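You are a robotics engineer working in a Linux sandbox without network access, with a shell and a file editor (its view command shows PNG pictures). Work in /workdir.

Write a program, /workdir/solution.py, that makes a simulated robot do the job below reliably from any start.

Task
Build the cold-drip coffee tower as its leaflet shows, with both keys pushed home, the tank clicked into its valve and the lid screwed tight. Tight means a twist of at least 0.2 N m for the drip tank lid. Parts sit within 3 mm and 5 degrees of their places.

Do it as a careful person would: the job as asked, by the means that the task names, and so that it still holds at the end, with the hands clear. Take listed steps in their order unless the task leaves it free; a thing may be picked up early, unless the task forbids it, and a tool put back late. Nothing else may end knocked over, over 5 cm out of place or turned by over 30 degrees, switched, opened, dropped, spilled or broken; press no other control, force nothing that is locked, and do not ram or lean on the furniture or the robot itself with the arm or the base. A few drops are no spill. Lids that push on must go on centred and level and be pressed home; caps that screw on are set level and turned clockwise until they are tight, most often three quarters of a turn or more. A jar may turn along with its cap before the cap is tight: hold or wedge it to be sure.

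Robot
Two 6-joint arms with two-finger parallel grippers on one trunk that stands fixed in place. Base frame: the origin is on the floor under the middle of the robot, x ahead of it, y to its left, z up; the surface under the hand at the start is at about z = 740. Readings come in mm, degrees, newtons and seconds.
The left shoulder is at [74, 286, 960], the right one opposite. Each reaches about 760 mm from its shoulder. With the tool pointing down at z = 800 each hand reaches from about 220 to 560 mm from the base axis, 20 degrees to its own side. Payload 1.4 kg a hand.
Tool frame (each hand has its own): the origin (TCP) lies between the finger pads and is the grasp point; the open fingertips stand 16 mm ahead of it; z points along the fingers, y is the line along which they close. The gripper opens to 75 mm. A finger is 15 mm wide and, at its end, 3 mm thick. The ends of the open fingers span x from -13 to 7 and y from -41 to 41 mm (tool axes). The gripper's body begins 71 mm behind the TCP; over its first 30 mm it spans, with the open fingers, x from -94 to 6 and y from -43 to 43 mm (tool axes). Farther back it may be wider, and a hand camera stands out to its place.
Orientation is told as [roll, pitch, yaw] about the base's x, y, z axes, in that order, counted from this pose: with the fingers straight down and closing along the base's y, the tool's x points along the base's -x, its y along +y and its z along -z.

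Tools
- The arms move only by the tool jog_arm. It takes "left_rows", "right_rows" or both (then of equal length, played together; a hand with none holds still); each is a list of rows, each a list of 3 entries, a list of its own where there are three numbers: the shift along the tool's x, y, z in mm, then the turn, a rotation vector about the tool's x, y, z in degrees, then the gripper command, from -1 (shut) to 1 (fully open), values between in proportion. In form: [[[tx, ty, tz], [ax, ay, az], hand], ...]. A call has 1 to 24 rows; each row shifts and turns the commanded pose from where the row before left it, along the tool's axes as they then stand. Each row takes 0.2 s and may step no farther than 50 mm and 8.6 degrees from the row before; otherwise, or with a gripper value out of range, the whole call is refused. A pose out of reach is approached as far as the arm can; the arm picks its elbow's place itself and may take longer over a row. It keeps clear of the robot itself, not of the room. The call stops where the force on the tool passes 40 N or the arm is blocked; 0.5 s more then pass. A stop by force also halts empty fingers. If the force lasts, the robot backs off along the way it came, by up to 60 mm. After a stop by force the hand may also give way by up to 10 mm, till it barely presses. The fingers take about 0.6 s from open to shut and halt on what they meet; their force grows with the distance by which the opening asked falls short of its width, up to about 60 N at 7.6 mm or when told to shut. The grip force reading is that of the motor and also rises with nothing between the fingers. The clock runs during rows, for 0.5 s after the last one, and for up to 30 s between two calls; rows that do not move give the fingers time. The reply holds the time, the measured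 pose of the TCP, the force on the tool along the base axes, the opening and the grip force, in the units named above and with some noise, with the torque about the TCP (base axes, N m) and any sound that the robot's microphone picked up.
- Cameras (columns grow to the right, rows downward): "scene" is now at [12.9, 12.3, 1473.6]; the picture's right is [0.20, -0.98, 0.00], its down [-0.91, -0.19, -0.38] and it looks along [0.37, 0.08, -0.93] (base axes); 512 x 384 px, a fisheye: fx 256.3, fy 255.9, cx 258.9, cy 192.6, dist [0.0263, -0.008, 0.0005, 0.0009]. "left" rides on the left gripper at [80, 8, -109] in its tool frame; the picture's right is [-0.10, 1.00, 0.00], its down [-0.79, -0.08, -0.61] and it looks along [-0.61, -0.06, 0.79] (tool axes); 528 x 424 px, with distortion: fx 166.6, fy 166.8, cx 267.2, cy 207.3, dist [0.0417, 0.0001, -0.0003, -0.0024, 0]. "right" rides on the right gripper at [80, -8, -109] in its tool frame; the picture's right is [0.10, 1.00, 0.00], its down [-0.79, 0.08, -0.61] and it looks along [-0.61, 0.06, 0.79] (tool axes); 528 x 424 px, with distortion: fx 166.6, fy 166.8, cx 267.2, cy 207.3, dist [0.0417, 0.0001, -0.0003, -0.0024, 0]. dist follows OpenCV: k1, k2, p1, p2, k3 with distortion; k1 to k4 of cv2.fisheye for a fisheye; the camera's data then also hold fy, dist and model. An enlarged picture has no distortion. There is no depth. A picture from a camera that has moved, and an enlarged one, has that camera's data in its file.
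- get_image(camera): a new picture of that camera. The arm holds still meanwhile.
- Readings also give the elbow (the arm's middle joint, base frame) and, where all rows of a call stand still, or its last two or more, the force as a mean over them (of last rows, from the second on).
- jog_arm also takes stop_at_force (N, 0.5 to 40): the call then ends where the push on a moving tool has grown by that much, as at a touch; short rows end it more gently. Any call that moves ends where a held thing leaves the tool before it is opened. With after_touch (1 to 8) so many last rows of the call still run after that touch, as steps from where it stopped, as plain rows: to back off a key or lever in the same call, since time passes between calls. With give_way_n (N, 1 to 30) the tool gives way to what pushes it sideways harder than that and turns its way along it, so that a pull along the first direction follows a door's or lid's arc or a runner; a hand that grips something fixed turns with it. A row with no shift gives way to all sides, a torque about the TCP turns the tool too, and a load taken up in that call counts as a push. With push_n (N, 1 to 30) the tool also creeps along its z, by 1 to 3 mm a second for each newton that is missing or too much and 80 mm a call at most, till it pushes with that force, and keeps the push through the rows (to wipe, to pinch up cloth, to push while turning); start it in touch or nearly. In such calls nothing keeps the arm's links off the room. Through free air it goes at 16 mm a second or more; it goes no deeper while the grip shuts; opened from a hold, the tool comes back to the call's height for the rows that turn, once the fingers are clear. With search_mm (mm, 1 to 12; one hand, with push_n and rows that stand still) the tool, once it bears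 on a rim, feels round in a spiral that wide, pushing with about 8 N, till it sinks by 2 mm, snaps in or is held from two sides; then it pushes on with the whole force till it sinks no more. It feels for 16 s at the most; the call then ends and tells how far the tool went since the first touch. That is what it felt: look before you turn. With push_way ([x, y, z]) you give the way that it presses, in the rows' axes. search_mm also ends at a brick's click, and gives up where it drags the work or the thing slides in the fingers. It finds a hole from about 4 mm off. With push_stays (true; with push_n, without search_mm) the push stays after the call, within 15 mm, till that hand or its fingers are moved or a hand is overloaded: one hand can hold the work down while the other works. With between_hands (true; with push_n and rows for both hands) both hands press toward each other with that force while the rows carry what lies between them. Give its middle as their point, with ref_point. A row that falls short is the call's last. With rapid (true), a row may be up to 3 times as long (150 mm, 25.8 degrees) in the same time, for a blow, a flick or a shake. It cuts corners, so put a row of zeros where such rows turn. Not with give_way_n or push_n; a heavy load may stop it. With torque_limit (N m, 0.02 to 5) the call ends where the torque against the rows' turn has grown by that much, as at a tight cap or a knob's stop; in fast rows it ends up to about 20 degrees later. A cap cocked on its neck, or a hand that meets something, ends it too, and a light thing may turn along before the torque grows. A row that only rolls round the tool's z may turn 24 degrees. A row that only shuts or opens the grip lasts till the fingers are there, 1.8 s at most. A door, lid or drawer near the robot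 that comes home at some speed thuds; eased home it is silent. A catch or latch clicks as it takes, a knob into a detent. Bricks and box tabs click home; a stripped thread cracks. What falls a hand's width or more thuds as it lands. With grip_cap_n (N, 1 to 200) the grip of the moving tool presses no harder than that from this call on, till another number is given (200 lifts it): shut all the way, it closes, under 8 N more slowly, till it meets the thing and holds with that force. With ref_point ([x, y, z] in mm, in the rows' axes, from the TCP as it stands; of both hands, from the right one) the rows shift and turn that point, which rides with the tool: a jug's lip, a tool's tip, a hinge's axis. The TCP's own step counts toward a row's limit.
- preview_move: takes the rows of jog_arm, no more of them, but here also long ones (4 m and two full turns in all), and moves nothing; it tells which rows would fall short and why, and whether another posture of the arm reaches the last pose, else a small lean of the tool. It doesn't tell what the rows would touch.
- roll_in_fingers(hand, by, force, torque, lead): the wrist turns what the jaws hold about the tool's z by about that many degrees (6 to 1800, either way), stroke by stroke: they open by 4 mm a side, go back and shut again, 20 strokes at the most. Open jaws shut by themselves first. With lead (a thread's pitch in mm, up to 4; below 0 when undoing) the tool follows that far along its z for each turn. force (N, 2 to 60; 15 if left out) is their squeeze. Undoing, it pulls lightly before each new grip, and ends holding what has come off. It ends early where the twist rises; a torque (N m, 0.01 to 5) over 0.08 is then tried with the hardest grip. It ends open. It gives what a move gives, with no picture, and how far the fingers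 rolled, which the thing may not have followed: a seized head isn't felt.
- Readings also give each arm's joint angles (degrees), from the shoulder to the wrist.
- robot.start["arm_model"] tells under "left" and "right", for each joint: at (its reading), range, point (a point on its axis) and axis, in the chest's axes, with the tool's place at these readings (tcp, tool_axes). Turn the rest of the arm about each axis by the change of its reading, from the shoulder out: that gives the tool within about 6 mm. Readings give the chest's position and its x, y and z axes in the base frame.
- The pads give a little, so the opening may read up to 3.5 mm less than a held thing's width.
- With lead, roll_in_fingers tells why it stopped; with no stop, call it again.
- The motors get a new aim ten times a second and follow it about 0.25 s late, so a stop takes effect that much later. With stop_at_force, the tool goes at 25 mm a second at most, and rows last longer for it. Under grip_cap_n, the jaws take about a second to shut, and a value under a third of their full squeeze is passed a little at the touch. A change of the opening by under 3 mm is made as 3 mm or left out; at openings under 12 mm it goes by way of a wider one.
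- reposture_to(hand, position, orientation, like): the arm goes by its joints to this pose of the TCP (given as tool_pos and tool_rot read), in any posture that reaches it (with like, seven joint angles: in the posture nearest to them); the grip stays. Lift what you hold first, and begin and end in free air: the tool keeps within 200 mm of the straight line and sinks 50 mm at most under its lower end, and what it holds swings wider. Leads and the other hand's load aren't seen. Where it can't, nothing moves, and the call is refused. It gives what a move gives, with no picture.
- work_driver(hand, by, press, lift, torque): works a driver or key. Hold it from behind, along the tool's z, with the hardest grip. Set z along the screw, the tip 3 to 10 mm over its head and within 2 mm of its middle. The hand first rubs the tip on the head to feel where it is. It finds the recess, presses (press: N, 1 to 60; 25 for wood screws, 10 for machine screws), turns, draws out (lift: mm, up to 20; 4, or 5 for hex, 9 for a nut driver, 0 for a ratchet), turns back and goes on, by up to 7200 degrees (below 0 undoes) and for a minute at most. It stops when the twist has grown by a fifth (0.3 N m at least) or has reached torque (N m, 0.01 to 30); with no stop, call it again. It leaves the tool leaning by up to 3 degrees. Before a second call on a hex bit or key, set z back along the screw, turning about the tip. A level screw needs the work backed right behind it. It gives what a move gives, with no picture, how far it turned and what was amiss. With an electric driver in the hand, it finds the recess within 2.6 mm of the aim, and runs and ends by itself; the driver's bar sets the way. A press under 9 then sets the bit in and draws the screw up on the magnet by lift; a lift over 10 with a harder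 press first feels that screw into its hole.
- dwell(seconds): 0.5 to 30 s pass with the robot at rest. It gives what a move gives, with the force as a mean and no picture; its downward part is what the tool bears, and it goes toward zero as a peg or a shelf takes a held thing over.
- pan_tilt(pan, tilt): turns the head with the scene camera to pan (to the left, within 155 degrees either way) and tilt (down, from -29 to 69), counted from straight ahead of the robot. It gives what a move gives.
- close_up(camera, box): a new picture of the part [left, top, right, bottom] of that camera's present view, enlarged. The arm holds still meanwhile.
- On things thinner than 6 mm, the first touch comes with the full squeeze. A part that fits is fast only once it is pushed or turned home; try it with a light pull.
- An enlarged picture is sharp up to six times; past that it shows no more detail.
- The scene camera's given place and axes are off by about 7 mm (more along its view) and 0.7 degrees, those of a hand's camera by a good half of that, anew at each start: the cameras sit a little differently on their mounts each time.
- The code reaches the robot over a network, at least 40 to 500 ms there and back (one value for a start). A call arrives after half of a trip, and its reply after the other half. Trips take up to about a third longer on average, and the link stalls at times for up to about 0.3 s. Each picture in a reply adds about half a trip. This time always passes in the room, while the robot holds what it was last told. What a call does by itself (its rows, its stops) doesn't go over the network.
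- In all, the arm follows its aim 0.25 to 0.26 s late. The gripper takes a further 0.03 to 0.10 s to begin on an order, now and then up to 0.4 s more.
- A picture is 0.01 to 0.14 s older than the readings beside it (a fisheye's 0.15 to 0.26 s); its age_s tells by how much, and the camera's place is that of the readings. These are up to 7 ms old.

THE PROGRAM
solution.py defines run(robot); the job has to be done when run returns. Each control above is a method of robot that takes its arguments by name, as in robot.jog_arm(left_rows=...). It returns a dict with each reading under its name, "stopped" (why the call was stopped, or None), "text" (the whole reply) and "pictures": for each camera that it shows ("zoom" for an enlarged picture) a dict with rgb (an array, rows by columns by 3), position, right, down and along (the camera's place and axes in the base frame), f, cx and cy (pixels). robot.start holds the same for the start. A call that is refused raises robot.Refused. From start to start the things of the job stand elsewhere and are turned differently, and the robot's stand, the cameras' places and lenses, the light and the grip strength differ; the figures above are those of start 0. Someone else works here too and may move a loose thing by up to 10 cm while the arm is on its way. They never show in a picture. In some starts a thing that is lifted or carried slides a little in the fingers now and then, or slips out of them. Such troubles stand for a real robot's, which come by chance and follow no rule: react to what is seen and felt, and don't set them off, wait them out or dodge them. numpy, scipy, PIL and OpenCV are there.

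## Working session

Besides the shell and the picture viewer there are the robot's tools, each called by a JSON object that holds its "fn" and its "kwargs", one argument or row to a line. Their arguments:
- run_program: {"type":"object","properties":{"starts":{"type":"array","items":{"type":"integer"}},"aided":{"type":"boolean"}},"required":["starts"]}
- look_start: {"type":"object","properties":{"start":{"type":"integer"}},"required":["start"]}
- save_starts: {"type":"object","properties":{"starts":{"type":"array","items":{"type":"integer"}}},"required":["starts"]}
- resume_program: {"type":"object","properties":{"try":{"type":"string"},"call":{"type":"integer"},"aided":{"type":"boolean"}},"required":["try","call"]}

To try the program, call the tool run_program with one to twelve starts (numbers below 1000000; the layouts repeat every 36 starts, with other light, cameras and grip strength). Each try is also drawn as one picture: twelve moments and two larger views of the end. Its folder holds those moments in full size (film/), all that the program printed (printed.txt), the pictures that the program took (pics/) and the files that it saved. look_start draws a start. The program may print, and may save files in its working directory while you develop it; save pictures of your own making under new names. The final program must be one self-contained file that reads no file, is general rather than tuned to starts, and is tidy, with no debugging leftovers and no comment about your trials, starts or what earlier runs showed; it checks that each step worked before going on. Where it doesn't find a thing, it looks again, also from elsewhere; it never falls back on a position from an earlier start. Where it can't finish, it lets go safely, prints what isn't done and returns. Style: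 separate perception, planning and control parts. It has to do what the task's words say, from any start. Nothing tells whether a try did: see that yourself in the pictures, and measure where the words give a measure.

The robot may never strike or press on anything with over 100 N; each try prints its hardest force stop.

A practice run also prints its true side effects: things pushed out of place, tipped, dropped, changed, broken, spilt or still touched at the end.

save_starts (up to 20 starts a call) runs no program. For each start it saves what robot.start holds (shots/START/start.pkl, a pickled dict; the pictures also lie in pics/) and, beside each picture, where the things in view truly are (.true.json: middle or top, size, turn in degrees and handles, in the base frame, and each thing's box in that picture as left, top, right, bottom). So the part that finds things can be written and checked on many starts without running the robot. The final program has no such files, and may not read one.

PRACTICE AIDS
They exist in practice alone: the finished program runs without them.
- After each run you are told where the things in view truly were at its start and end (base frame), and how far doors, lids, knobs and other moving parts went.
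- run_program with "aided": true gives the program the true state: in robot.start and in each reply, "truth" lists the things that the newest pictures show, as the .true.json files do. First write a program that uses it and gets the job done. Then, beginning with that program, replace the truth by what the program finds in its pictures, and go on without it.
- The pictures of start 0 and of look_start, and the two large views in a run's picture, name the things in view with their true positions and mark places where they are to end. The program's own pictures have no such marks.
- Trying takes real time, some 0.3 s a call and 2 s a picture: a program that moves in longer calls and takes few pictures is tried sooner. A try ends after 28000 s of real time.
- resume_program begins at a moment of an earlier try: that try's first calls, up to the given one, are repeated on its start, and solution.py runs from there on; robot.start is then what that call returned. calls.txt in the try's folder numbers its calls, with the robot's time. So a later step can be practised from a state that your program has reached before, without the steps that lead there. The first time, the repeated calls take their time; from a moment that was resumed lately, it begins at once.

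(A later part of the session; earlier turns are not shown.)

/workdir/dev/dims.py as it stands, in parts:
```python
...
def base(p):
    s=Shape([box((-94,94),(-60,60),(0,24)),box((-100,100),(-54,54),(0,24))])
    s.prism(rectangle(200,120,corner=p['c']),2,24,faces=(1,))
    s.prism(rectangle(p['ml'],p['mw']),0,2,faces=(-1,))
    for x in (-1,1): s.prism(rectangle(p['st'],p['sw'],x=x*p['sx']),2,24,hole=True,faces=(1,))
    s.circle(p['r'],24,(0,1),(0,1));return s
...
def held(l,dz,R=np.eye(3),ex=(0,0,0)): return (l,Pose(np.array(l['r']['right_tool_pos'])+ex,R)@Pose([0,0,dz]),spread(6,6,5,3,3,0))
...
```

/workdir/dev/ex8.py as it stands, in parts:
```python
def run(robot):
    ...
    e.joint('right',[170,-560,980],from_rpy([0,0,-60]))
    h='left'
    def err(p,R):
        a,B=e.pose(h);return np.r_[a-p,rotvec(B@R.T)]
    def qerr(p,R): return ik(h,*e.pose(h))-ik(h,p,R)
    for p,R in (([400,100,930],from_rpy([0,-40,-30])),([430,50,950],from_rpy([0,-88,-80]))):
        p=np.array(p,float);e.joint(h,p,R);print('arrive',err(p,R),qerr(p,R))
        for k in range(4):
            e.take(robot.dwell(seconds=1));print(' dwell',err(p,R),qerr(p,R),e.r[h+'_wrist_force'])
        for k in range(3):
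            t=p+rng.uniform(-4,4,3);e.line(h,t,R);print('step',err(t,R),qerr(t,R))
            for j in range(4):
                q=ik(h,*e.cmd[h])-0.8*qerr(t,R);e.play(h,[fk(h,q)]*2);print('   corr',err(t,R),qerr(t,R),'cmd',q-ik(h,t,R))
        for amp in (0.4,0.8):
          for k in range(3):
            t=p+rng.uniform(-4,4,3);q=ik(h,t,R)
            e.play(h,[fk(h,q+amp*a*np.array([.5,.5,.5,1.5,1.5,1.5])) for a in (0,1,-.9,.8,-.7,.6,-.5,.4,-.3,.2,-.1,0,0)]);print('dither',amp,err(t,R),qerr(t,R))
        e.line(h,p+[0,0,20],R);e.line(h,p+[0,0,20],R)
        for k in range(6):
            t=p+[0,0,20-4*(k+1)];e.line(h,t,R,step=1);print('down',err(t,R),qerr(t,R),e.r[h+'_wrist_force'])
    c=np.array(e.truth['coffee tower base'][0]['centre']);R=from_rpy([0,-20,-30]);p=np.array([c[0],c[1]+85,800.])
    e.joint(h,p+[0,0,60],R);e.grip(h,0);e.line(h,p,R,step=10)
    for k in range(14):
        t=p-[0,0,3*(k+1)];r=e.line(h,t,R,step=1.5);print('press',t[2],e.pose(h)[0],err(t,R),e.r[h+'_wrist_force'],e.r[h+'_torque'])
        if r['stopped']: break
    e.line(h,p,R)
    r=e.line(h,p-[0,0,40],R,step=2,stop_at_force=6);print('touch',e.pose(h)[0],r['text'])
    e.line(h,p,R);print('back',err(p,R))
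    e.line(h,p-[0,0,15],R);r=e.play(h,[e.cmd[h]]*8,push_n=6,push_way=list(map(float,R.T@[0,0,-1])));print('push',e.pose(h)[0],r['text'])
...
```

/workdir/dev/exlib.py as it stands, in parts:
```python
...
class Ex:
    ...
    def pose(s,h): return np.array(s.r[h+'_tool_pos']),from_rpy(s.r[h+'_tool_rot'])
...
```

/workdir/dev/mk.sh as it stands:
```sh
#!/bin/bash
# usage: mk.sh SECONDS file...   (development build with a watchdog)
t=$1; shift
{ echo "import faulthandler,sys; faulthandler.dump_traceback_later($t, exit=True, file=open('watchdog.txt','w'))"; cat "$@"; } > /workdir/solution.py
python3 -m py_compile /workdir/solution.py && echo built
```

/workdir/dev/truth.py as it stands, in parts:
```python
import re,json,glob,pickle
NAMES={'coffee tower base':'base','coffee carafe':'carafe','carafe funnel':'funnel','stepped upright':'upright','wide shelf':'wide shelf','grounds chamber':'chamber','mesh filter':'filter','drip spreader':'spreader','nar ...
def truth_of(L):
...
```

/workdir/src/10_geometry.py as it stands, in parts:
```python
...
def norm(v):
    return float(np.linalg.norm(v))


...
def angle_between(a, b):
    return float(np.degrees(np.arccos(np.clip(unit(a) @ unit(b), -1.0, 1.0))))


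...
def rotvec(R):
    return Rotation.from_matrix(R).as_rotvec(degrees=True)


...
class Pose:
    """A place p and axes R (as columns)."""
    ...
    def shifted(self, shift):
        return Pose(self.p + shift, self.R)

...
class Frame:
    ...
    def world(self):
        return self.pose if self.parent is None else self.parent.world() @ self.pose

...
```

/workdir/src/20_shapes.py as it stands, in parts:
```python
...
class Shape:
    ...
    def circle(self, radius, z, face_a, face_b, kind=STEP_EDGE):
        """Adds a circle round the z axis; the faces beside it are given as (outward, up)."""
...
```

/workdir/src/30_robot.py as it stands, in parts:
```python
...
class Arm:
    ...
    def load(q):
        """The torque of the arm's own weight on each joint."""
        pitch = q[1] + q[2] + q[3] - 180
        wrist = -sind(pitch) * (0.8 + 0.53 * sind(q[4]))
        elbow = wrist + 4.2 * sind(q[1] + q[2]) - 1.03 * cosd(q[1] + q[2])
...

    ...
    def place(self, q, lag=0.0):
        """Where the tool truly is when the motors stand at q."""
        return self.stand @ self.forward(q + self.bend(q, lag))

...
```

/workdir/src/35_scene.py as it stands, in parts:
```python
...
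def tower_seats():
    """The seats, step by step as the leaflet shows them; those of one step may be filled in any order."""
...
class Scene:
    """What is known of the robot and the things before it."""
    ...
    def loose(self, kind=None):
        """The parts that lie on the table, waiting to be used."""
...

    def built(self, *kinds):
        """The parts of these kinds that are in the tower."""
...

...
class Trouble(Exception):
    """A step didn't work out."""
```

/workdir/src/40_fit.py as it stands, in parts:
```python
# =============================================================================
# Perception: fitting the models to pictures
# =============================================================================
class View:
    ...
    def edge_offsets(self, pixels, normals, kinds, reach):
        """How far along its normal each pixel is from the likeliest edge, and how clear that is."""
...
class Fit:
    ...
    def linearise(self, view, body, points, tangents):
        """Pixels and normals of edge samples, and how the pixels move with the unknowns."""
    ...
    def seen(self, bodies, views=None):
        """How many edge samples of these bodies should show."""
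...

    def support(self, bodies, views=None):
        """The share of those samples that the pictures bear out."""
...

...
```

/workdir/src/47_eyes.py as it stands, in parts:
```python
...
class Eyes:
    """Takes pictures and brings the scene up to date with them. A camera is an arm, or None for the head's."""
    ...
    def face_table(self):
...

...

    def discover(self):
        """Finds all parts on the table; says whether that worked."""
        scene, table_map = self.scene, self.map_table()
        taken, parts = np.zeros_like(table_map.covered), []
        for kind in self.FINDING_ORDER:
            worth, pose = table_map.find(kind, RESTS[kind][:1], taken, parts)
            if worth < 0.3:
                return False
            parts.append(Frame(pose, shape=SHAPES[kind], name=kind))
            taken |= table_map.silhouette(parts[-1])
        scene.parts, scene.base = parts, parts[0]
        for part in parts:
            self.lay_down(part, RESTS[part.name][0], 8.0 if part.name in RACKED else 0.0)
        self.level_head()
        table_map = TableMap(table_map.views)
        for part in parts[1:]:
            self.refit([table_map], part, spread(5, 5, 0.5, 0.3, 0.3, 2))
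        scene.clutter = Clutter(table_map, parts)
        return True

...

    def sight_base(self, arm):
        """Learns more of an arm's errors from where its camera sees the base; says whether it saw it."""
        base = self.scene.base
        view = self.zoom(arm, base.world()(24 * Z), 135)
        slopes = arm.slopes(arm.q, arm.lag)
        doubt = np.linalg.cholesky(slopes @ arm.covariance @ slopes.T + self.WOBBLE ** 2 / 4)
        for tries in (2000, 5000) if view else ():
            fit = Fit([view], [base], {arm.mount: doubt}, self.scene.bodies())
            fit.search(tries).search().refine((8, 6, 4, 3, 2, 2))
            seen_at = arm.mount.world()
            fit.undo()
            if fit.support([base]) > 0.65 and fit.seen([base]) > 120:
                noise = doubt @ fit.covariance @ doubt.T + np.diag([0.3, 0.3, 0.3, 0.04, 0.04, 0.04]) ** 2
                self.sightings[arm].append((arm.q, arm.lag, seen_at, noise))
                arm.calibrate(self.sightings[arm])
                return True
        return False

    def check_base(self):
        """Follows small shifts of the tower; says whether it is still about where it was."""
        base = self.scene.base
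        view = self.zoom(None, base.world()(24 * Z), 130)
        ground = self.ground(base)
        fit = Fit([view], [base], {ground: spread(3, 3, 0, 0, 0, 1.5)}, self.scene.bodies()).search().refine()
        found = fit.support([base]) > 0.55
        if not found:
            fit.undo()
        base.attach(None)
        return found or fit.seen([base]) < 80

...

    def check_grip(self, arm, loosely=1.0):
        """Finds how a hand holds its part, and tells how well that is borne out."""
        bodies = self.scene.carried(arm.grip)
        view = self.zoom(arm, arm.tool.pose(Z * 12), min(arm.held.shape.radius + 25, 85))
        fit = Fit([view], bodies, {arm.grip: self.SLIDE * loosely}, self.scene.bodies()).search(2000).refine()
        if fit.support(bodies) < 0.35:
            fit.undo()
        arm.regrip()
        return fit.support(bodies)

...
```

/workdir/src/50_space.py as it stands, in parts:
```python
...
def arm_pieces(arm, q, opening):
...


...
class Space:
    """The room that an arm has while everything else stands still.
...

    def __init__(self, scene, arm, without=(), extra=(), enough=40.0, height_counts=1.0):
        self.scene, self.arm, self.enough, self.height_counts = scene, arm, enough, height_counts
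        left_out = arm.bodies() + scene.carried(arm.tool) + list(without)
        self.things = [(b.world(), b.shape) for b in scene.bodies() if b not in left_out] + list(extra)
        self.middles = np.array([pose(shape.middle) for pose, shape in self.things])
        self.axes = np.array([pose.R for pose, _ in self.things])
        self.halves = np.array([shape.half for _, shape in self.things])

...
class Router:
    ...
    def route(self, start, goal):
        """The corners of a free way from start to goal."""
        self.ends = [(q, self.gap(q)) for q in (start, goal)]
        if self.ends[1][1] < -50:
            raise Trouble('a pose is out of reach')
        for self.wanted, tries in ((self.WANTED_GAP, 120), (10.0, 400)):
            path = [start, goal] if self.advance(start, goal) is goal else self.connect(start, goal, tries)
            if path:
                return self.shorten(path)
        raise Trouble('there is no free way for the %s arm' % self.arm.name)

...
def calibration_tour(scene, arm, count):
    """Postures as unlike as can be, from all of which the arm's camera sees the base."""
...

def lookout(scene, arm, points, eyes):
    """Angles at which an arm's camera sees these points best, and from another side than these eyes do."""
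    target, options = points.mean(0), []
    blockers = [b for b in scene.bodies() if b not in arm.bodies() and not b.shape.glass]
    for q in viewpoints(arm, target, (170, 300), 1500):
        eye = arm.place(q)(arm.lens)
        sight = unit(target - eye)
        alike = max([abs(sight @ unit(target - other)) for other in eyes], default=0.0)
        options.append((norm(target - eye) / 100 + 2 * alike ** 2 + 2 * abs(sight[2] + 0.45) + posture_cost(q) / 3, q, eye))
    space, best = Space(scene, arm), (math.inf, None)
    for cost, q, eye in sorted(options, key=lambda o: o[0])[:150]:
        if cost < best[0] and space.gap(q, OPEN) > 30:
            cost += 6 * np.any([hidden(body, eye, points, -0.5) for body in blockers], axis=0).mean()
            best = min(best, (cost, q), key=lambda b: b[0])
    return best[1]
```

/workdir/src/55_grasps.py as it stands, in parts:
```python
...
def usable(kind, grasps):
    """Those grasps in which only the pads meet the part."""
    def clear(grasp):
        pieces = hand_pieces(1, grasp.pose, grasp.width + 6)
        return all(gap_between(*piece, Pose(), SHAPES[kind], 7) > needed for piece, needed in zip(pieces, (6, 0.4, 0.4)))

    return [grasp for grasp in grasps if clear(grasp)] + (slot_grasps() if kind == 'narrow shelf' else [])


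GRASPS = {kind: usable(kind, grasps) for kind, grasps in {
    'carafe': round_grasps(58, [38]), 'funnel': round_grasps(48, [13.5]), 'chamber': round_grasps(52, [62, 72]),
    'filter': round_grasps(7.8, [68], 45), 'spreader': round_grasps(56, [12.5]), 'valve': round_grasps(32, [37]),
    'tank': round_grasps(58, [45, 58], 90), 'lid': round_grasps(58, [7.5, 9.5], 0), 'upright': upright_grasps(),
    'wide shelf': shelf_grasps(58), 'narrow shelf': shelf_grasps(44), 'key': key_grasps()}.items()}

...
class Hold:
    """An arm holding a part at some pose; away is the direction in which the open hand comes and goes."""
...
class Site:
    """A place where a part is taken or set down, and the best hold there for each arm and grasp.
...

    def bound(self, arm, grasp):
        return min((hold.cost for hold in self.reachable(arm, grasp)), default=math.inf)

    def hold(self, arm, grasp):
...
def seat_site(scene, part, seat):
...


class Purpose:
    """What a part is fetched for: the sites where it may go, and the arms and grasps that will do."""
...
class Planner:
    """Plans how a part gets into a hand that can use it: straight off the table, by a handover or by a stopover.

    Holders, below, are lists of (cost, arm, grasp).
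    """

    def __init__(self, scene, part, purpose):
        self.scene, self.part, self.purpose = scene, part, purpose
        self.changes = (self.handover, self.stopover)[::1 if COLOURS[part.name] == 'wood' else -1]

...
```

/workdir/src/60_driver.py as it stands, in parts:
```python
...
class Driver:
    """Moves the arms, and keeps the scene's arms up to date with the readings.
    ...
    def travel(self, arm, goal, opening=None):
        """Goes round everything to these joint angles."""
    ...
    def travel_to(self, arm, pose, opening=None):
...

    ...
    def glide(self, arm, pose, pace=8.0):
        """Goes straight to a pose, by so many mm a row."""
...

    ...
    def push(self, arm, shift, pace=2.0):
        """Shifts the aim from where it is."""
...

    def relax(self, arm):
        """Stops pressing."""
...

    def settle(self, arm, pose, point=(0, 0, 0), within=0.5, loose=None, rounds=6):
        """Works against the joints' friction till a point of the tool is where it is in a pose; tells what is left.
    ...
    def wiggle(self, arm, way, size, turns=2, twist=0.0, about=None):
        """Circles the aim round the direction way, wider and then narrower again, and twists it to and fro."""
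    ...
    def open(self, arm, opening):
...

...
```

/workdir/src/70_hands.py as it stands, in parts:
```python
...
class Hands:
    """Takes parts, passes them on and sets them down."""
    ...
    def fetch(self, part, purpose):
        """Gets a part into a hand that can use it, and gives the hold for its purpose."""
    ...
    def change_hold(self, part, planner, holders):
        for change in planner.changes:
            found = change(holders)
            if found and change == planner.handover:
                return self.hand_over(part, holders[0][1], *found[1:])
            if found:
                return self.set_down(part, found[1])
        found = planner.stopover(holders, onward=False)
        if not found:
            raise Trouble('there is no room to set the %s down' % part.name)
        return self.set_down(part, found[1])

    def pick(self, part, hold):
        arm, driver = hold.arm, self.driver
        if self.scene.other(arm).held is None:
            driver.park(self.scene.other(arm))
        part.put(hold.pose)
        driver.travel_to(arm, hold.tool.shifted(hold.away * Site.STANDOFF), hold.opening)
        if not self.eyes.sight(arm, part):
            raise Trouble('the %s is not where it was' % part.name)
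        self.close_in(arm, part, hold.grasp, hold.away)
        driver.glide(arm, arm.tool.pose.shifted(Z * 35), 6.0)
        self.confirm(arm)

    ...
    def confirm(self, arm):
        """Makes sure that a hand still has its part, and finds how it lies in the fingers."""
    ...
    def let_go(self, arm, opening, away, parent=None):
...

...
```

```bash
cd /workdir && python3 - <<'E'
import re
p='src/55_grasps.py';s=open(p).read()
s=s.replace('''    def bound(self, arm, grasp):
        return min((site.bound(arm, grasp) for site in self.sites), default=0.0) + grasp.cost
''','''    def accepts(self, grasp):
        """Whether a grasp comes at the part's axis about as one of those does that will do."""
        return any(abs(angle_between(g.pose.R[:, 2], Z) - angle_between(grasp.pose.R[:, 2], Z)) < 12 for g in self.grasps)

    def bound(self, arm, grasp):
        return min((site.bound(arm, grasp) for site in self.sites), default=0.0) + grasp.cost
''')
open(p,'w').write(s)
p='src/50_space.py';s=open(p).read()
s=s.replace('''def lookout(scene, arm, points, eyes):
    """Angles at which an arm's camera sees these points best, and from another side than these eyes do."""''','''def lookout(scene, arm, points, eyes, extra=()):
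    """Angles at which an arm's camera sees these points best, and from another side than these eyes do.

    It keeps clear of the extra (pose, shape) as well.
    """''')
s=s.replace("space, best = Space(scene, arm), (math.inf, None)","space, best = Space(scene, arm, extra=extra), (math.inf, None)")
open(p,'w').write(s)
E
cat > src/75_fitter.py <<'E'


# =============================================================================
# Control: putting parts into their seats
# =============================================================================

class Fitting:
    """One part on its way into its seat. Its distance from there is called its offset."""

    HOVER = 12.0

    def __init__(self, job, hold):
        self.scene, self.eyes, self.driver, self.hands = job.scene, job.eyes, job.driver, job.hands
        self.hold, self.arm, self.seat, self.part = hold, hold.arm, hold.seat, hold.arm.held
        self.place = (self.scene.base.world().inv() @ hold.pose).shifted(self.seat.way * self.seat.short)
        self.way = self.scene.base.world().R @ self.seat.way
        self.hosts = self.scene.built(*self.seat.hosts)
        self.nose = np.array([-21.0, 0, 4]) if self.part.name == 'key' else np.zeros(3)
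        self.helper = None

    def pose_at(self, offset):
        return self.scene.base.world() @ self.place.shifted(-self.seat.way * offset)

    def tool_at(self, offset):
        return self.pose_at(offset) @ self.part.pose.inv()

    def miss(self):
        """From the part's nose to where that is in the seat."""
        return self.pose_at(0)(self.nose) - self.part.world()(self.nose)

    def offset(self):
        return float(self.way @ self.miss())

    def aside(self):
        return self.miss() - self.way * self.offset()

    def call_helper(self):
        """Brings the other hand's camera to where it sees the rim from another side."""
        other = self.scene.other(self.arm)
        rim = self.pose_at(self.seat.depth - 1)
        points = rim(self.nose) + self.part.shape.half[:2].max() * np.array([X, -X, Y, -Y]) * 0.5 - self.way * 4
        way_out = [self.tool_at(0), self.tool_at(0).shifted(self.hold.away * Site.STANDOFF)]
        extra = [piece for q in map(self.arm.solve, way_out) if q is not None for piece in arm_pieces(self.arm, q, OPEN)]
        angles = lookout(self.scene, other, points, [self.arm.tool.pose(self.arm.lens)], extra)
        if angles is not None and other.held is None:
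            self.driver.travel(other, angles, OPEN)
            self.helper = other

    def gauge(self):
        rim = self.pose_at(self.seat.depth)(self.nose)
        radius = 100 if 'shelf' in self.part.name else 55
        return self.eyes.gauge(self.arm, self.hosts, rim - self.way * 8, radius, self.helper)

    def hover(self, offset, within):
        """Brings the part to an offset, looking again till it is lined up."""
        for _ in range(3):
            self.driver.glide(self.arm, self.tool_at(offset), 4.0)
            self.driver.settle(self.arm, self.tool_at(offset), self.part.pose(self.nose), within * 0.7, self.way)
            self.gauge()
            if norm(self.aside()) < within:
                break

    def advance(self, offset, overshoot):
        """Presses on toward an offset, never harder than by the overshoot; says whether it got there."""
        for _ in range(40):
            before = self.offset()
            if before < offset + 1.0:
                return True
            lead = self.way @ (self.driver.aim[self.arm].p - self.arm.reading.p)
            step = min(overshoot - lead, before - offset + 2)
            if step < 0.7:
                return False
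            self.driver.push(self.arm, self.way * step)
        return False

    def enter(self):
        rim = self.seat.depth
        self.hover(rim + 3, 0.8)
        if self.advance(rim - 4, 7):
            return True
        for size in (2.5, 4.0):
            self.driver.wiggle(self.arm, self.way, size, twist=1.0, about=self.part.world()(self.nose))
            if self.advance(rim - 4, 7):
                return True
        return False

    def run(self):
        arm, driver, seat = self.arm, self.driver, self.seat
        driver.travel_to(arm, self.tool_at(seat.depth + 20))
        self.hands.confirm(arm)
        if COLOURS[self.part.name] in ('wood', 'pale'):
            self.call_helper()
        self.gauge()
        if not self.enter():
            raise Trouble('the %s does not go in' % self.part.name)
        self.advance(seat.short - (0 if seat.short else 3), 9)
        if self.offset() > seat.short + 2.5:
            raise Trouble('the %s does not go all the way in' % self.part.name)
        driver.relax(arm)
        self.hands.let_go(arm, self.hold.opening, self.hold.away, self.scene.base)
        self.part.pose, seat.part = self.place, self.part
E
cat > src/80_job.py <<'E'


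# =============================================================================
# The job
# =============================================================================

class Job:
    def __init__(self, robot):
        self.scene = Scene()
        self.driver = Driver(robot, self.scene)
        self.eyes = Eyes(robot, self.scene)
        self.hands = Hands(self.scene, self.eyes, self.driver)
        self.seats = tower_seats()

    def steps(self):
        steps = [('finding the parts', self.survey, ()), ('calibrating', self.calibrate, ())]
        for seats in self.seats:
            steps += [('the ' + seats[0].kind, self.install, (seats,))] * len(seats)
        return steps

    def park(self):
        for arm in self.scene.arms:
            self.driver.park(arm)

    def survey(self):
        self.park()
        self.eyes.face_table()
        if not self.eyes.discover():
            raise Trouble('not all parts are to be seen')

    def calibrate(self):
        for arm in self.scene.arms:
            for angles in calibration_tour(self.scene, arm, 8):
                self.driver.travel(arm, angles)
                self.eyes.sight_base(arm)
            self.driver.park(arm)
            if len(self.eyes.sightings[arm]) < 5:
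                raise Trouble('the %s hand does not see the base' % arm.name)

    def install(self, seats):
        scene, kind = self.scene, seats[0].kind
        part = next((arm.held for arm in scene.arms if arm.held and arm.held.name == kind), None) or scene.loose(kind)[-1]
        self.eyes.check_base()
        sites = [seat_site(scene, part, seat) for seat in seats if seat.part is None]
        hold = self.hands.fetch(part, Purpose(sites, scene.arms, GRASPS[kind]))
        Fitting(self, hold).run()
        self.park()


def run(robot):
    job = Job(robot)
    for name, step, arguments in job.steps():
        step(*arguments)
E
cat > dev/harness.py <<'E'

# ---- development harness (not part of the final program) ----
import pickle, time, sys, os, traceback, functools
np.set_printoptions(precision=1, suppress=True, linewidth=200)
CFG = dict(resume=None, stop=99, overlays=True, verbose=1)
LOG = open('log.txt', 'w')
def log(*a):
    print('[%d]' % (SPY.count if SPY else 0), *a, file=LOG, flush=True)
SPY = None
NAMES={'coffee tower base':'base','coffee carafe':'carafe','carafe funnel':'funnel','stepped upright':'upright','wide shelf':'wide shelf','grounds chamber':'chamber','mesh filter':'filter','drip spreader':'spreader','narrow shelf':'narrow shelf','tusk key':'key','drip valve':'valve','drip tank':'tank','drip tank lid':'lid'}
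class Spy:
    def __init__(s, robot):
        s.robot, s.count, s.start, s.Refused, s.truth, s.t = robot, 0, robot.start, robot.Refused, [], 0
    def __getattr__(s, name):
        f = getattr(s.robot, name)
        def call(**k):
            r = f(**k); s.count += 1
            if r.get('truth'): s.truth = r['truth']
            s.t = r.get('t', s.t)
            if r.get('stopped') or 'out of reach' in r['text']: log('STOPPED', name, r['stopped'], r['text'][:300].replace('\n', ' | '))
            for line in r['text'].split('\n'):
                if any(w in line for w in ('sound', 'click', 'thud', 'heard', 'crack')): log('SOUND', line)
            return r
        return call
def shared():
    return list(SHAPES.values()) + FINGERS + list(PALMS.values()) + LIMBS + [TRUNK, STANDING, LYING, UPTURNED]
class Pk(pickle.Pickler):
    def persistent_id(s, o):
        if isinstance(o, Spy): return ('spy', 0)
        if isinstance(o, type) and globals().get(o.__name__) is o and o.__module__ == Pose.__module__: return ('cls', o.__name__)
        if isinstance(o, Shape):
            for k, x in enumerate(shared()):
                if x is o: return ('shape', k)
class Up(pickle.Unpickler):
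    def persistent_load(s, i): return SPY if i[0] == 'spy' else globals()[i[1]] if i[0] == 'cls' else shared()[i[1]]
def checkpoint(name, state):
    job = state['job']; job.driver.reply = {k: v for k, v in job.driver.reply.items() if k != 'pictures'}
    import gzip
    with gzip.open('ck_%s.pkl' % name, 'wb', compresslevel=1) as f: Pk(f).dump(dict(state, count=SPY.count))
    log('CHECKPOINT', name, 'call', SPY.count)
def restore(path):
    import gzip
    return Up(gzip.open(path, 'rb')).load()
NFIT = [0]
def overlay(fit, label):
    ims = []
    for view in fit.views:
        if isinstance(view, TableMap): return
        im = view.rgb.copy()
        for v, b, P, T, K in fit.sets:
            if v is view:
                px, n, _ = fit.linearise(v, b, P, T); o, c = v.edge_offsets(px, n, K, 2)
                for q, oo, cc in zip(px, o, c):
                    cv2.circle(im, tuple(int(x) for x in np.round(q * 16).clip(-1e5, 1e5)), 12, (0, 255, 0) if abs(oo) < 1.3 and cc > 0.4 else (255, 0, 0), -1, cv2.LINE_AA, 4)
        ims.append(im)
    if not ims: return
    h = max(i.shape[0] for i in ims)
    M = np.hstack([np.pad(i, ((0, h - i.shape[0]), (0, 0), (0, 0))) for i in ims])
    os.makedirs('fits', exist_ok=True); NFIT[0] += 1
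    cv2.imwrite('fits/%04d_%s_%d.jpg' % (SPY.count, label, NFIT[0]), M[..., ::-1], [cv2.IMWRITE_JPEG_QUALITY, 85])
_refine = Fit.refine
def refine(s, *a, **k):
    r = _refine(s, *a, **k)
    if CFG['overlays'] and SPY: overlay(s, sys._getframe(1).f_code.co_name)
    if SPY and not any(isinstance(v, TableMap) for v in s.views):
        log('    fit', sys._getframe(1).f_code.co_name, {b.name: (round(s.support([b]), 2), s.seen([b])) for b in s.bodies}, [s.free[f] @ s.x[s.slot[f]] for f in s.free][:5])
    return r
Fit.refine = refine
def short(x):
    if isinstance(x, (Arm, Frame)): return x.name
    if isinstance(x, Hold): return 'Hold(%s t%.0f w%.0f@%s c%.1f o%.0f)' % (x.arm.name, angle_between(x.tool.R[:, 2], -Z), x.grasp.width, x.grasp.pose.p, x.cost, x.opening)
    if isinstance(x, Pose): return 'P%s' % x.p
    if isinstance(x, (float, np.floating)): return '%.2f' % x
    if isinstance(x, (list, tuple)): return '[' + ','.join(short(y) for y in x[:4]) + ']'
    if isinstance(x, (int, str, bool, np.bool_, np.ndarray, type(None))): return str(x)
    return type(x).__name__
DEPTH = [0]
def trace(cls, *names, after=None):
    for n in names:
        if not hasattr(cls, n): continue
        def make(f, n):
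            @functools.wraps(f)
            def g(s, *a, **k):
                t = time.time(); DEPTH[0] += 1
                try: r = f(s, *a, **k)
                except Trouble as e:
                    log(' ' * DEPTH[0] + n, *map(short, a), 'TROUBLE', e); raise
                finally: DEPTH[0] -= 1
                log(' ' * DEPTH[0] + n, *map(short, a), '->', short(r), '(%.1fs)' % (time.time() - t), after(s) if after else ''); return r
            return g
        setattr(cls, n, make(getattr(cls, n), n))
def fitting_state(s):
    a = s.arm
    if a.held is None: return ''
    return 'off %.1f aside %s turn %s lead %s F %s' % (s.offset(), s.aside() @ s.scene.base.world().R, rotvec(s.part.world().R @ s.pose_at(0).R.T) @ s.scene.base.world().R,
        (s.driver.aim[a].p - a.reading.p) @ s.scene.base.world().R, np.array(s.driver.reply[a.name + '_wrist_force']))
def truth_gaps(scene):
    out = []
    for t in SPY.truth:
        k = NAMES.get(t['name'])
        if k:
            p = min((p for p in scene.parts if p.name == k), key=lambda p: norm(p.world()(p.shape.middle) - t['centre']))
            out.append('%s %s' % (k, p.world()(p.shape.middle) - t['centre']))
    return '; '.join(out)
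def install_traces():
    trace(Planner, 'pick', 'handover', 'stopover')
    trace(Hands, 'fetch', 'pick', 'close_in', 'set_down', 'hand_over', 'let_go', after=lambda s: 'openings %.1f %.1f' % (s.scene.left.opening, s.scene.right.opening))
    trace(Eyes, 'discover', 'sight_base', 'check_base', 'sight', 'check_grip', 'gauge')
    trace(Driver, 'travel', 'settle', 'wiggle')
    trace(Fitting, *[n for n, f in vars(Fitting).items() if callable(f) and n not in ('__init__', 'pose_at', 'tool_at', 'miss', 'offset', 'aside')], after=fitting_state)
def experiment(job, state): return False
def run(robot):
    global SPY
    SPY = Spy(robot); t0 = time.time(); install_traces()
    if CFG['resume']:
        state = restore(CFG['resume']); job = state['job']; SPY.count = state['count']
    else:
        job = Job(SPY); state = dict(job=job, step=0)
    try:
        if experiment(job, state): return
        for k, (name, step, arguments) in enumerate(job.steps()):
            if state['step'] <= k < CFG['stop']:
                log('=====', k, name); c = SPY.count
                if hasattr(job, 'attempt'):
                    if not job.attempt(name, step, arguments): job.give_up(k); break
                else: step(*arguments)
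                checkpoint('%02d' % (k + 1), dict(job=job, step=k + 1))
                print('%d %s ok: call %d (+%d) t %.0f real %.0f' % (k, name, SPY.count, SPY.count - c, SPY.t, time.time() - t0))
                if SPY.truth: log('truth gaps', truth_gaps(job.scene))
    except Exception:
        print(traceback.format_exc()[-900:]); log(traceback.format_exc())
E
cat > dev/b.sh <<'E'
#!/bin/bash
# usage: b.sh 'CFG overrides' [experiment file]
cd /workdir
echo "CFG.update(dict($1))" > /tmp/cfg.py
dev/mk.sh ${WD:-2400} src/*.py dev/harness.py /tmp/cfg.py $2
E
chmod +x dev/b.sh; dev/b.sh 'stop=4'; python3 -c "
import json;print(json.dumps(json.load(open('/workdir/shots/0/pics/000_scene.true.json')))[:900])" 2>/dev/null || ls shots/0 shots/0/pics
```

```text
built
{"time_s": 0.0, "things": [{"name": "coffee tower base", "centre": [423.0, 50.0, 752.0], "size": [200.0, 120.0, 24.0], "yaw": -102.0, "tilt": 0, "foot_top_z": [740.0, 764.0], "box": [239, 155, 308, 193]}, {"name": "stepped upright", "centre": [498.0, 222.0, 754.0], "size": [56.0, 12.0, 276.0], "yaw": -84.0, "tilt": 90, "foot_top_z": [748.0, 760.0], "box": [214, 109, 238, 174]}, {"name": "tusk key", "centre": [268.0, 73.0, 751.0], "size": [42.0, 16.0, 22.0], "yaw": -132.0, "tilt": 0, "foot_top_z": [740.0, 762.0], "box": [251, 203, 263, 215]}, {"name": "stepped upright", "centre": [489.0, 309.0, 754.0], "size": [56.0, 12.0, 276.0], "yaw": -84.0, "tilt": 90, "foot_top_z": [748.0, 760.0], "box": [188, 117, 214, 172]}, {"name": "tusk key", "centre": [299.0, -306.0, 751.0], "size": [42.0, 16.0, 22.0], "yaw": -90.0, "tilt": 0, "foot_top_z": [740.0, 762.0], "box": [369, 218, 383, 225]}, {"name":
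```

{"fn": "run_program", "kwargs": {
  "starts": [0],
  "aided": true
}}

```text
start 0: the program ran to its end; ended at 186 s after 93 calls; force stops 0; side effects: ct carafe is still touched; picture: runs/016_start0/film.png
truly, at the start (base frame, mm): coffee tower base middle [423.0, 50.0, 752.0], turned -102.0 degrees; stepped upright middle [498.0, 222.0, 754.0], turned -84.0 degrees; tusk key middle [268.0, 73.0, 751.0], turned -132.0 degrees; stepped upright middle [489.0, 309.0, 754.0], turned -84.0 degrees; tusk key middle [299.0, -306.0, 751.0], turned -90.0 degrees; wide shelf middle [465.0, 399.0, 753.0], turned 6.0 degrees; narrow shelf middle [585.0, 41.0, 745.0], turned 103.0 degrees; coffee carafe middle [452.0, -119.0, 776.0], turned -176.0 degrees; carafe funnel middle [262.0, -143.0, 749.0], turned -26.0 degrees; grounds chamber middle [421.0, -281.0, 780.0], turned 135.0 degrees; mesh filter middle [589.0, -154.0, 777.0], turned -10.0 degrees; drip spreader middle [280.0, -29.0, 748.0], turned 138.0 degrees; drip valve middle [548.0, -466.0, 762.0], turned 79.0 degrees; drip tank middle [357.0, -170.0, 769.0], turned 179.0 degrees; drip tank lid middle [414.0, -379.0, 747.0], turned -89.0 degrees; draining block middle [540.0, -305.0, 749.0], turned -90.0 degrees
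truly, at the end (base frame, mm): coffee tower base middle [423.0, 50.0, 752.0], turned -102.0 degrees; stepped upright middle [498.0, 222.0, 754.0], turned -84.0 degrees; tusk key middle [268.0, 73.0, 751.0], turned -132.0 degrees; stepped upright middle [489.0, 309.0, 754.0], turned -84.0 degrees; tusk key middle [299.0, -306.0, 751.0], turned -90.0 degrees; wide shelf middle [465.0, 399.0, 753.0], turned 6.0 degrees; narrow shelf middle [585.0, 41.0, 745.0], turned 103.0 degrees; coffee carafe middle [430.0, 44.0, 800.0], turned -161.0 degrees; carafe funnel middle [262.0, -143.0, 749.0], turned -26.0 degrees; grounds chamber middle [421.0, -281.0, 780.0], turned 135.0 degrees; mesh filter middle [589.0, -154.0, 777.0], turned -10.0 degrees; drip spreader middle [280.0, -29.0, 748.0], turned 138.0 degrees; drip valve middle [548.0, -466.0, 762.0], turned 79.0 degrees; drip tank middle [357.0, -170.0, 769.0], turned 179.0 degrees; drip tank lid middle [414.0, -379.0, 747.0], turned -89.0 degrees; biscuit railing middle [285.0, -570.0, 764.0], turned -90.0 degrees
0 finding the parts ok: call 18 (+18) t 14 real 47
1 calibrating ok: call 57 (+39) t 131 real 150
Traceback (most recent call last):
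  File "solution.py", line 2362, in run
    else: step(*arguments)
          ~~~~^^^^^^^^^^^^
  File "solution.py", line 2229, in install
    Fitting(self, hold).run()
    ~~~~~~~~~~~~~~~~~~~~~~~^^
  File "solution.py", line 2321, in g
    try: r = f(s, *a, **k)
             ~^^^^^^^^^^^^
  File "solution.py", line 2177, in run
    raise Trouble('the %s does not go in' % self.part.name)
<run_path>.Trouble: the carafe does not go in
```

```bash
cd /workdir/runs/016_start0 && cut -c1-260 log.txt | head -120; tail -3 calls.txt; ls fits
```

```text
[0] ===== 0 finding the parts
[2] travel left [-66.1  11.8  91.6  76.7  90.   -6.1] 75.00 -> None (5.5s) 
[3] travel right [-66.1  11.8  91.6  76.7  90.   -6.1] 75.00 -> None (4.6s) 
[18]     fit level_head {'base': (0.92, 779), 'upright': (0.85, 882), 'wide shelf': (0.97, 930), 'narrow shelf': (0.99, 647)} [array([ 0. ,  0. ,  9.2,  0.2, -0.5,  0. ]), array([13.6,  3.5,  0.2,  0. ,  0. , -0. ]), array([16.1,  8.9, -0.2,  0. ,  0. ,  0. ])
[18] discover -> True (33.3s) 
[18] CHECKPOINT 01 call 18
[18] truth gaps base [-4.2  1.7  0.2]; upright [-3.1  1.6 -0.1]; key [-15.4  -2.5   0. ]; upright [-3.   2.2 -0.2]; key [-15.4   4.7   0. ]; wide shelf [-2.4  2.5  0.1]; narrow shelf [-3.7  1.3  0. ]; carafe [-17.7   1.    0. ]; funnel [-14.1   1.9   0.5]; cha
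[18] ===== 1 calibrating
[20] travel left [ 32.9  26.8  85.   54.2 102.9  -6.7] -> None (7.8s) 
[21]     fit sight_base {'base': (0.95, 393)} [array([ 2.6,  8.1, -2.3, -0.8,  2.9, -0.8])]
[21] sight_base left -> True (1.0s) 
[22] travel left [ 54.8  45.4  59.8  62.8 117.2  50. ] -> None (2.9s) 
[23]     fit sight_base {'base': (0.0, 0)} [array([ 2.5,  1.1, -1. , -0. , -0.6,  0. ])]
[23]     fit sight_base {'base': (0.0, 0)} [array([ 2.3,  1.4, -1. ,  0.1, -0.5,  0. ])]
[23] sight_base left -> False (1.7s) 
[24] travel left [ 28.7  37.8  63.2  76.5  95.6 109.9] -> None (3.5s) 
[25]     fit sight_base {'base': (0.97, 352)} [array([-0.5,  1.5,  0.7,  0.2, -0.3,  0. ])]
[25] sight_base left -> True (0.9s) 
[26] travel left [ 57.3  19.7 107.9  26.1 143.9  80.3] -> None (4.1s) 
[27]     fit sight_base {'base': (0.91, 331)} [array([0.4, 1.5, 0.2, 0.2, 0.1, 0.1])]
[27] sight_base left -> True (1.5s) 
[29] travel left [ 27.9  12.3 118.   15.3  74.  -78.7] -> None (6.8s) 
[30]     fit sight_base {'base': (0.95, 372)} [array([ 0.9, -0.9,  0.1,  0.2, -0.1, -0.2])]
[30] sight_base left -> True (1.5s) 
[31] travel left [  29.9   30.5   82.3   80.3   72.2 -111.4] -> None (3.5s) 
[32]     fit sight_base {'base': (0.0, 0)} [array([ 1.1,  0.2, -0.6, -0.1,  0.1,  0.1])]
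[32]     fit sight_base {'base': (0.0, 0)} [array([ 1.1,  0.5, -0.6, -0. ,  0.1,  0.1])]
[32] sight_base left -> False (1.1s) 
[33] travel left [ -21.7    7.8  118.4   59.7   21.8 -108.1] -> None (4.3s) 
[34]     fit sight_base {'base': (0.95, 407)} [array([-0.4,  0.7, -0. ,  0.1,  0. , -0.2])]
[34] sight_base left -> True (1.3s) 
[35] travel left [ 14.6   4.1 136.1  -9.2  48.4  -0.2] -> None (4.0s) 
[36]     fit sight_base {'base': (0.95, 396)} [array([-0.5,  0.7, -0.3, -0.1,  0. ,  0.1])]
[36] sight_base left -> True (1.0s) 
[38] travel left [-66.1  11.8  91.6  76.7  90.   -6.1] 75.00 -> None (5.8s) 
[40] travel right [37.3 27.2 77.8 44.  80.5 10.9] -> None (5.9s) 
[41]     fit sight_base {'base': (0.89, 348)} [array([-2.1,  3. ,  4.4, -0.2, -1.2,  0.4])]
[41] sight_base right -> True (1.3s) 
[42] travel right [ 43.4  38.2  43.   67.2  78.2 -66. ] -> None (3.9s) 
[43]     fit sight_base {'base': (0.96, 328)} [array([-2.2,  1.6,  0.4, -0.6,  0.1,  0. ])]
[43] sight_base right -> True (1.2s) 
[44] travel right [34.1 57.6 39.3 71.4 80.7 69.6] -> None (4.8s) 
[45]     fit sight_base {'base': (0.95, 407)} [array([ 1. ,  0. , -0.4,  0.1, -0.3,  0. ])]
[45] sight_base right -> True (1.3s) 
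[46] travel right [ 63.9  56.1  48.3  71.1 149.9 108.2] -> None (3.2s) 
[47]     fit sight_base {'base': (0.93, 351)} [array([-0.8,  0.6,  0.5, -0. , -0.3, -0.2])]
[47] sight_base right -> True (1.2s) 
[48] travel right [ 52.3  24.6  98.3  34.7 117.2  87.5] -> None (3.3s) 
[49]     fit sight_base {'base': (0.95, 407)} [array([ 0.8, -0.6, -0.7, -0.1,  0. , -0.1])]
[49] sight_base right -> True (1.5s) 
[50] travel right [ 54.1   8.4 133.8 -20.2 113.  -12.9] -> None (3.5s) 
[51]     fit sight_base {'base': (0.94, 350)} [array([-0.2, -0.1, -0.1, -0.1, -0. , -0.1])]
[51] sight_base right -> True (1.0s) 
[52] travel right [ 10.8  -1.5 137.8 -14.   40.8 -52.9] -> None (3.5s) 
[53]     fit sight_base {'base': (0.93, 407)} [array([ 0.1, -0.3, -0. , -0. ,  0. ,  0.1])]
[53] sight_base right -> True (1.6s) 
[54] travel right [  -0.3   24.5   91.1   62.3   24.2 -101.5] -> None (3.7s) 
[55]     fit sight_base {'base': (0.91, 407)} [array([-0.5, -0.2, -0. ,  0. , -0. ,  0.1])]
[55] sight_base right -> True (1.0s) 
[57] travel right [-66.1  11.8  91.6  76.7  90.   -6.1] 75.00 -> None (7.4s) 
[57] CHECKPOINT 02 call 57
[57] truth gaps base [-4.2  1.7  0.2]; upright [-3.1  1.6 -0.1]; key [-15.4  -2.5   0. ]; upright [-3.   2.2 -0.2]; key [-15.4   4.7   0. ]; wide shelf [-2.4  2.5  0.1]; narrow shelf [-3.7  1.3  0. ]; carafe [-17.7   1.    0. ]; funnel [-14.1   1.9   0.5]; cha
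[57] ===== 2 the carafe
[58]     fit check_base {'base': (0.0, 0)} [array([0., 0., 0., 0., 0., 0.])]
[58] check_base -> True (1.2s) 
[58]  pick -> Hold(left t30 w58@[ 0.  0. 38.] c0.0 o75) (0.2s) 
[60]   travel left [49.  45.7 77.4 23.5 90.   2.6] 75.00 -> None (8.5s) 
[61]     fit refit {'carafe': (0.71, 357)} [array([12.8,  1.8,  0. , -0. ,  0. ,  1.2]), array([ 1.8, -2.6, -0.8,  0.1,  0.1,  0. ])]
[61]   sight left carafe -> True (1.0s) 
[66]    settle left P[ 447.1 -116.2  778. ] [ 0.  0. 10.] -> 0.86 (3.2s) 
[67]   close_in left carafe Grasp [-0.4  0.4  0.9] -> None (9.7s) openings 55.7 74.9
[69]     fit check_grip {'carafe': (0.77, 329)} [array([ 0.2,  0.8,  0.1, -0.2, -0.2, -0.1])]
[69]   check_grip left -> 0.77 (1.5s) 
[69]  pick carafe Hold(left t30 w58@[ 0.  0. 38.] c0.0 o75) -> None (24.1s) openings 55.7 74.9
[69] fetch carafe Purpose -> Hold(left t30 w57@[-1.3 -0.8 36. ] c0.0 o69) (24.2s) openings 55.7 74.9
[70]  travel left [ 36.   27.1 110.7   9.5  92.3   6.5] None -> None (9.1s) 
[71]     fit check_grip {'carafe': (0.7, 328)} [array([-0.5,  0.8, -0.1, -0.1, -0. , -0.1])]
[71]  check_grip left -> 0.70 (1.0s) 
[73]     fit gauge {'carafe': (0.73, 213), 'base': (0.82, 232)} [array([-0. , -0.3,  0.3,  0. , -0. , -0. ]), array([ 0.1,  0.1, -0.4,  0. , -0.1, -0.1]), array([0., 0., 0., 0., 0., 0.])]
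[73]   gauge left [base] [418.8  51.7 772.2] 55 None -> [0.73,0.82] (2.6s) 
[73]  gauge -> [0.73,0.82] (2.6s) off 18.6 aside [-0.1 -5.6 -0. ] turn [ 1.2 -0.6  0.1] lead [ 0.1 -4.7  8. ] F [-0.5  0.1 -0.1]
[78]    settle left P[416.9  50.9 802.6] [16.3  1.8 31.4] 0.56 [ 0.  0. -1.] -> 0.47 (7.0s) 
[80]     fit gauge {'carafe': (0.74, 221), 'base': (0.78, 217)} [array([ 0.1, -0.3,  0.2,  0.1, -0. ,  0.1]), array([ 0.3, -1.3,  0.2,  0.2,  0. ,  0.2]), array([0., 0., 0., 0., 0., 0.])]
[80]     gauge left [base] [418.8  51.7 772.2] 55 None -> [0.74,0.78] (2.3s) 
[80]    gauge -> [0.74,0.78] (2.3s) off 7.6 aside [ 1.3 -0.3 -0. ] turn [ 0.1  0.1 -0.4] lead [-0.5 -3.7  6.2] F [-0.5 -1.1 -1.2]
[86]    settle left P[417.5  52.  802.9] [16.6  0.4 31.6] 0.56 [ 0.  0. -1.] -> 0.49 (8.6s) 
[88]     fit gauge {'carafe': (0.74, 221), 'base': (0.8, 216)} [array([ 0. , -0.2,  0.1,  0. ,  0. , -0. ]), array([ 0.2, -0. , -0.1, -0.1,  0. ,  0. ]), array([0., 0., 0., 0., 0., 0.])]
[88]     gauge left [base] [418.8  51.7 772.2] 55 None -> [0.74,0.80] (2.3s) 
[88]    gauge -> [0.74,0.80] (2.3s) off 8.1 aside [ 0.5 -0.4 -0. ] turn [ 0.2 -0.1 -0.1] lead [-1.  -5.4  9.9] F [ 0.2  0.4 -0.6]
[88]   hover 9 0.80 -> None (26.1s) off 8.1 aside [ 0.5 -0.4 -0. ] turn [ 0.2 -0.1 -0.1] lead [-1.  -5.4  9.9] F [ 0.2  0.4 -0.6]
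[91]   advance 2 7 -> False (8.6s) off 4.8 aside [ 3.2  5.8 -0. ] turn [-1.3  0.5 -0. ] lead [ 1.8 -0.5 -6.7] F [-1.3  0.7  5.5]
[92]   wiggle left [ 0.  0. -1.] 2.50 -> True (7.5s) 
[92]   advance 2 7 -> False (0.0s) off 4.6 aside [ 3.8  7.6 -0. ] turn [-1.7  0.9 -0. ] lead [ 1.4  1.3 -6.6] F [-2.1  0.   3.8]
[93]   wiggle left [ 0.  0. -1.] 4.00 -> True (8.7s) 
[93]   advance 2 7 -> False (0.0s) off 4.9 aside [ 5.3  9.2 -0. ] turn [-1.8  1.2 -0. ] lead [ 3.1  2.7 -7.1] F [-1.5 -0.3  3.9]
[93]  enter -> False (50.8s) off 4.9 aside [ 5.3  9.2 -0. ] turn [-1.8  1.2 -0. ] lead [ 3.1  2.7 -7.1] F [-1.5 -0.3  3.9]
[93]  run TROUBLE the carafe does not go in
[93] Traceback (most recent call last):
  File "solution.py", line 2362, in run
    else: step(*arguments)
          ~~~~^^^^^^^^^^^^
  File "solution.py", line 2229, in install
    Fitting(self, hold).run()
    ~~~~~~~~~~~~~~~~~~~~~~~^^
  File "solution.py", line 2321, in g
    try: r = f(s, *a, **k)
             ~^^^^^^^^^^^^
  File "solution.py", line 2177, in run
    raise Trouble('the %s does not go in' % self.part.name)
<run_path>.Trouble: the carafe does not go in

91 177.9 s jog_arm
92 182.0 s jog_arm
93 186.1 s jog_arm
0018_level_head_1.jpg
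0021_sight_base_2.jpg
0023_sight_base_3.jpg
0023_sight_base_4.jpg
0025_sight_base_5.jpg
0027_sight_base_6.jpg
0030_sight_base_7.jpg
0032_sight_base_8.jpg
0032_sight_base_9.jpg
0034_sight_base_10.jpg
0036_sight_base_11.jpg
0041_sight_base_12.jpg
0043_sight_base_13.jpg
0045_sight_base_14.jpg
0047_sight_base_15.jpg
0049_sight_base_16.jpg
0051_sight_base_17.jpg
0053_sight_base_18.jpg
0055_sight_base_19.jpg
0058_check_base_20.jpg
0061_refit_21.jpg
0069_check_grip_22.jpg
0071_check_grip_23.jpg
0073_gauge_24.jpg
0080_gauge_25.jpg
0088_gauge_26.jpg
```

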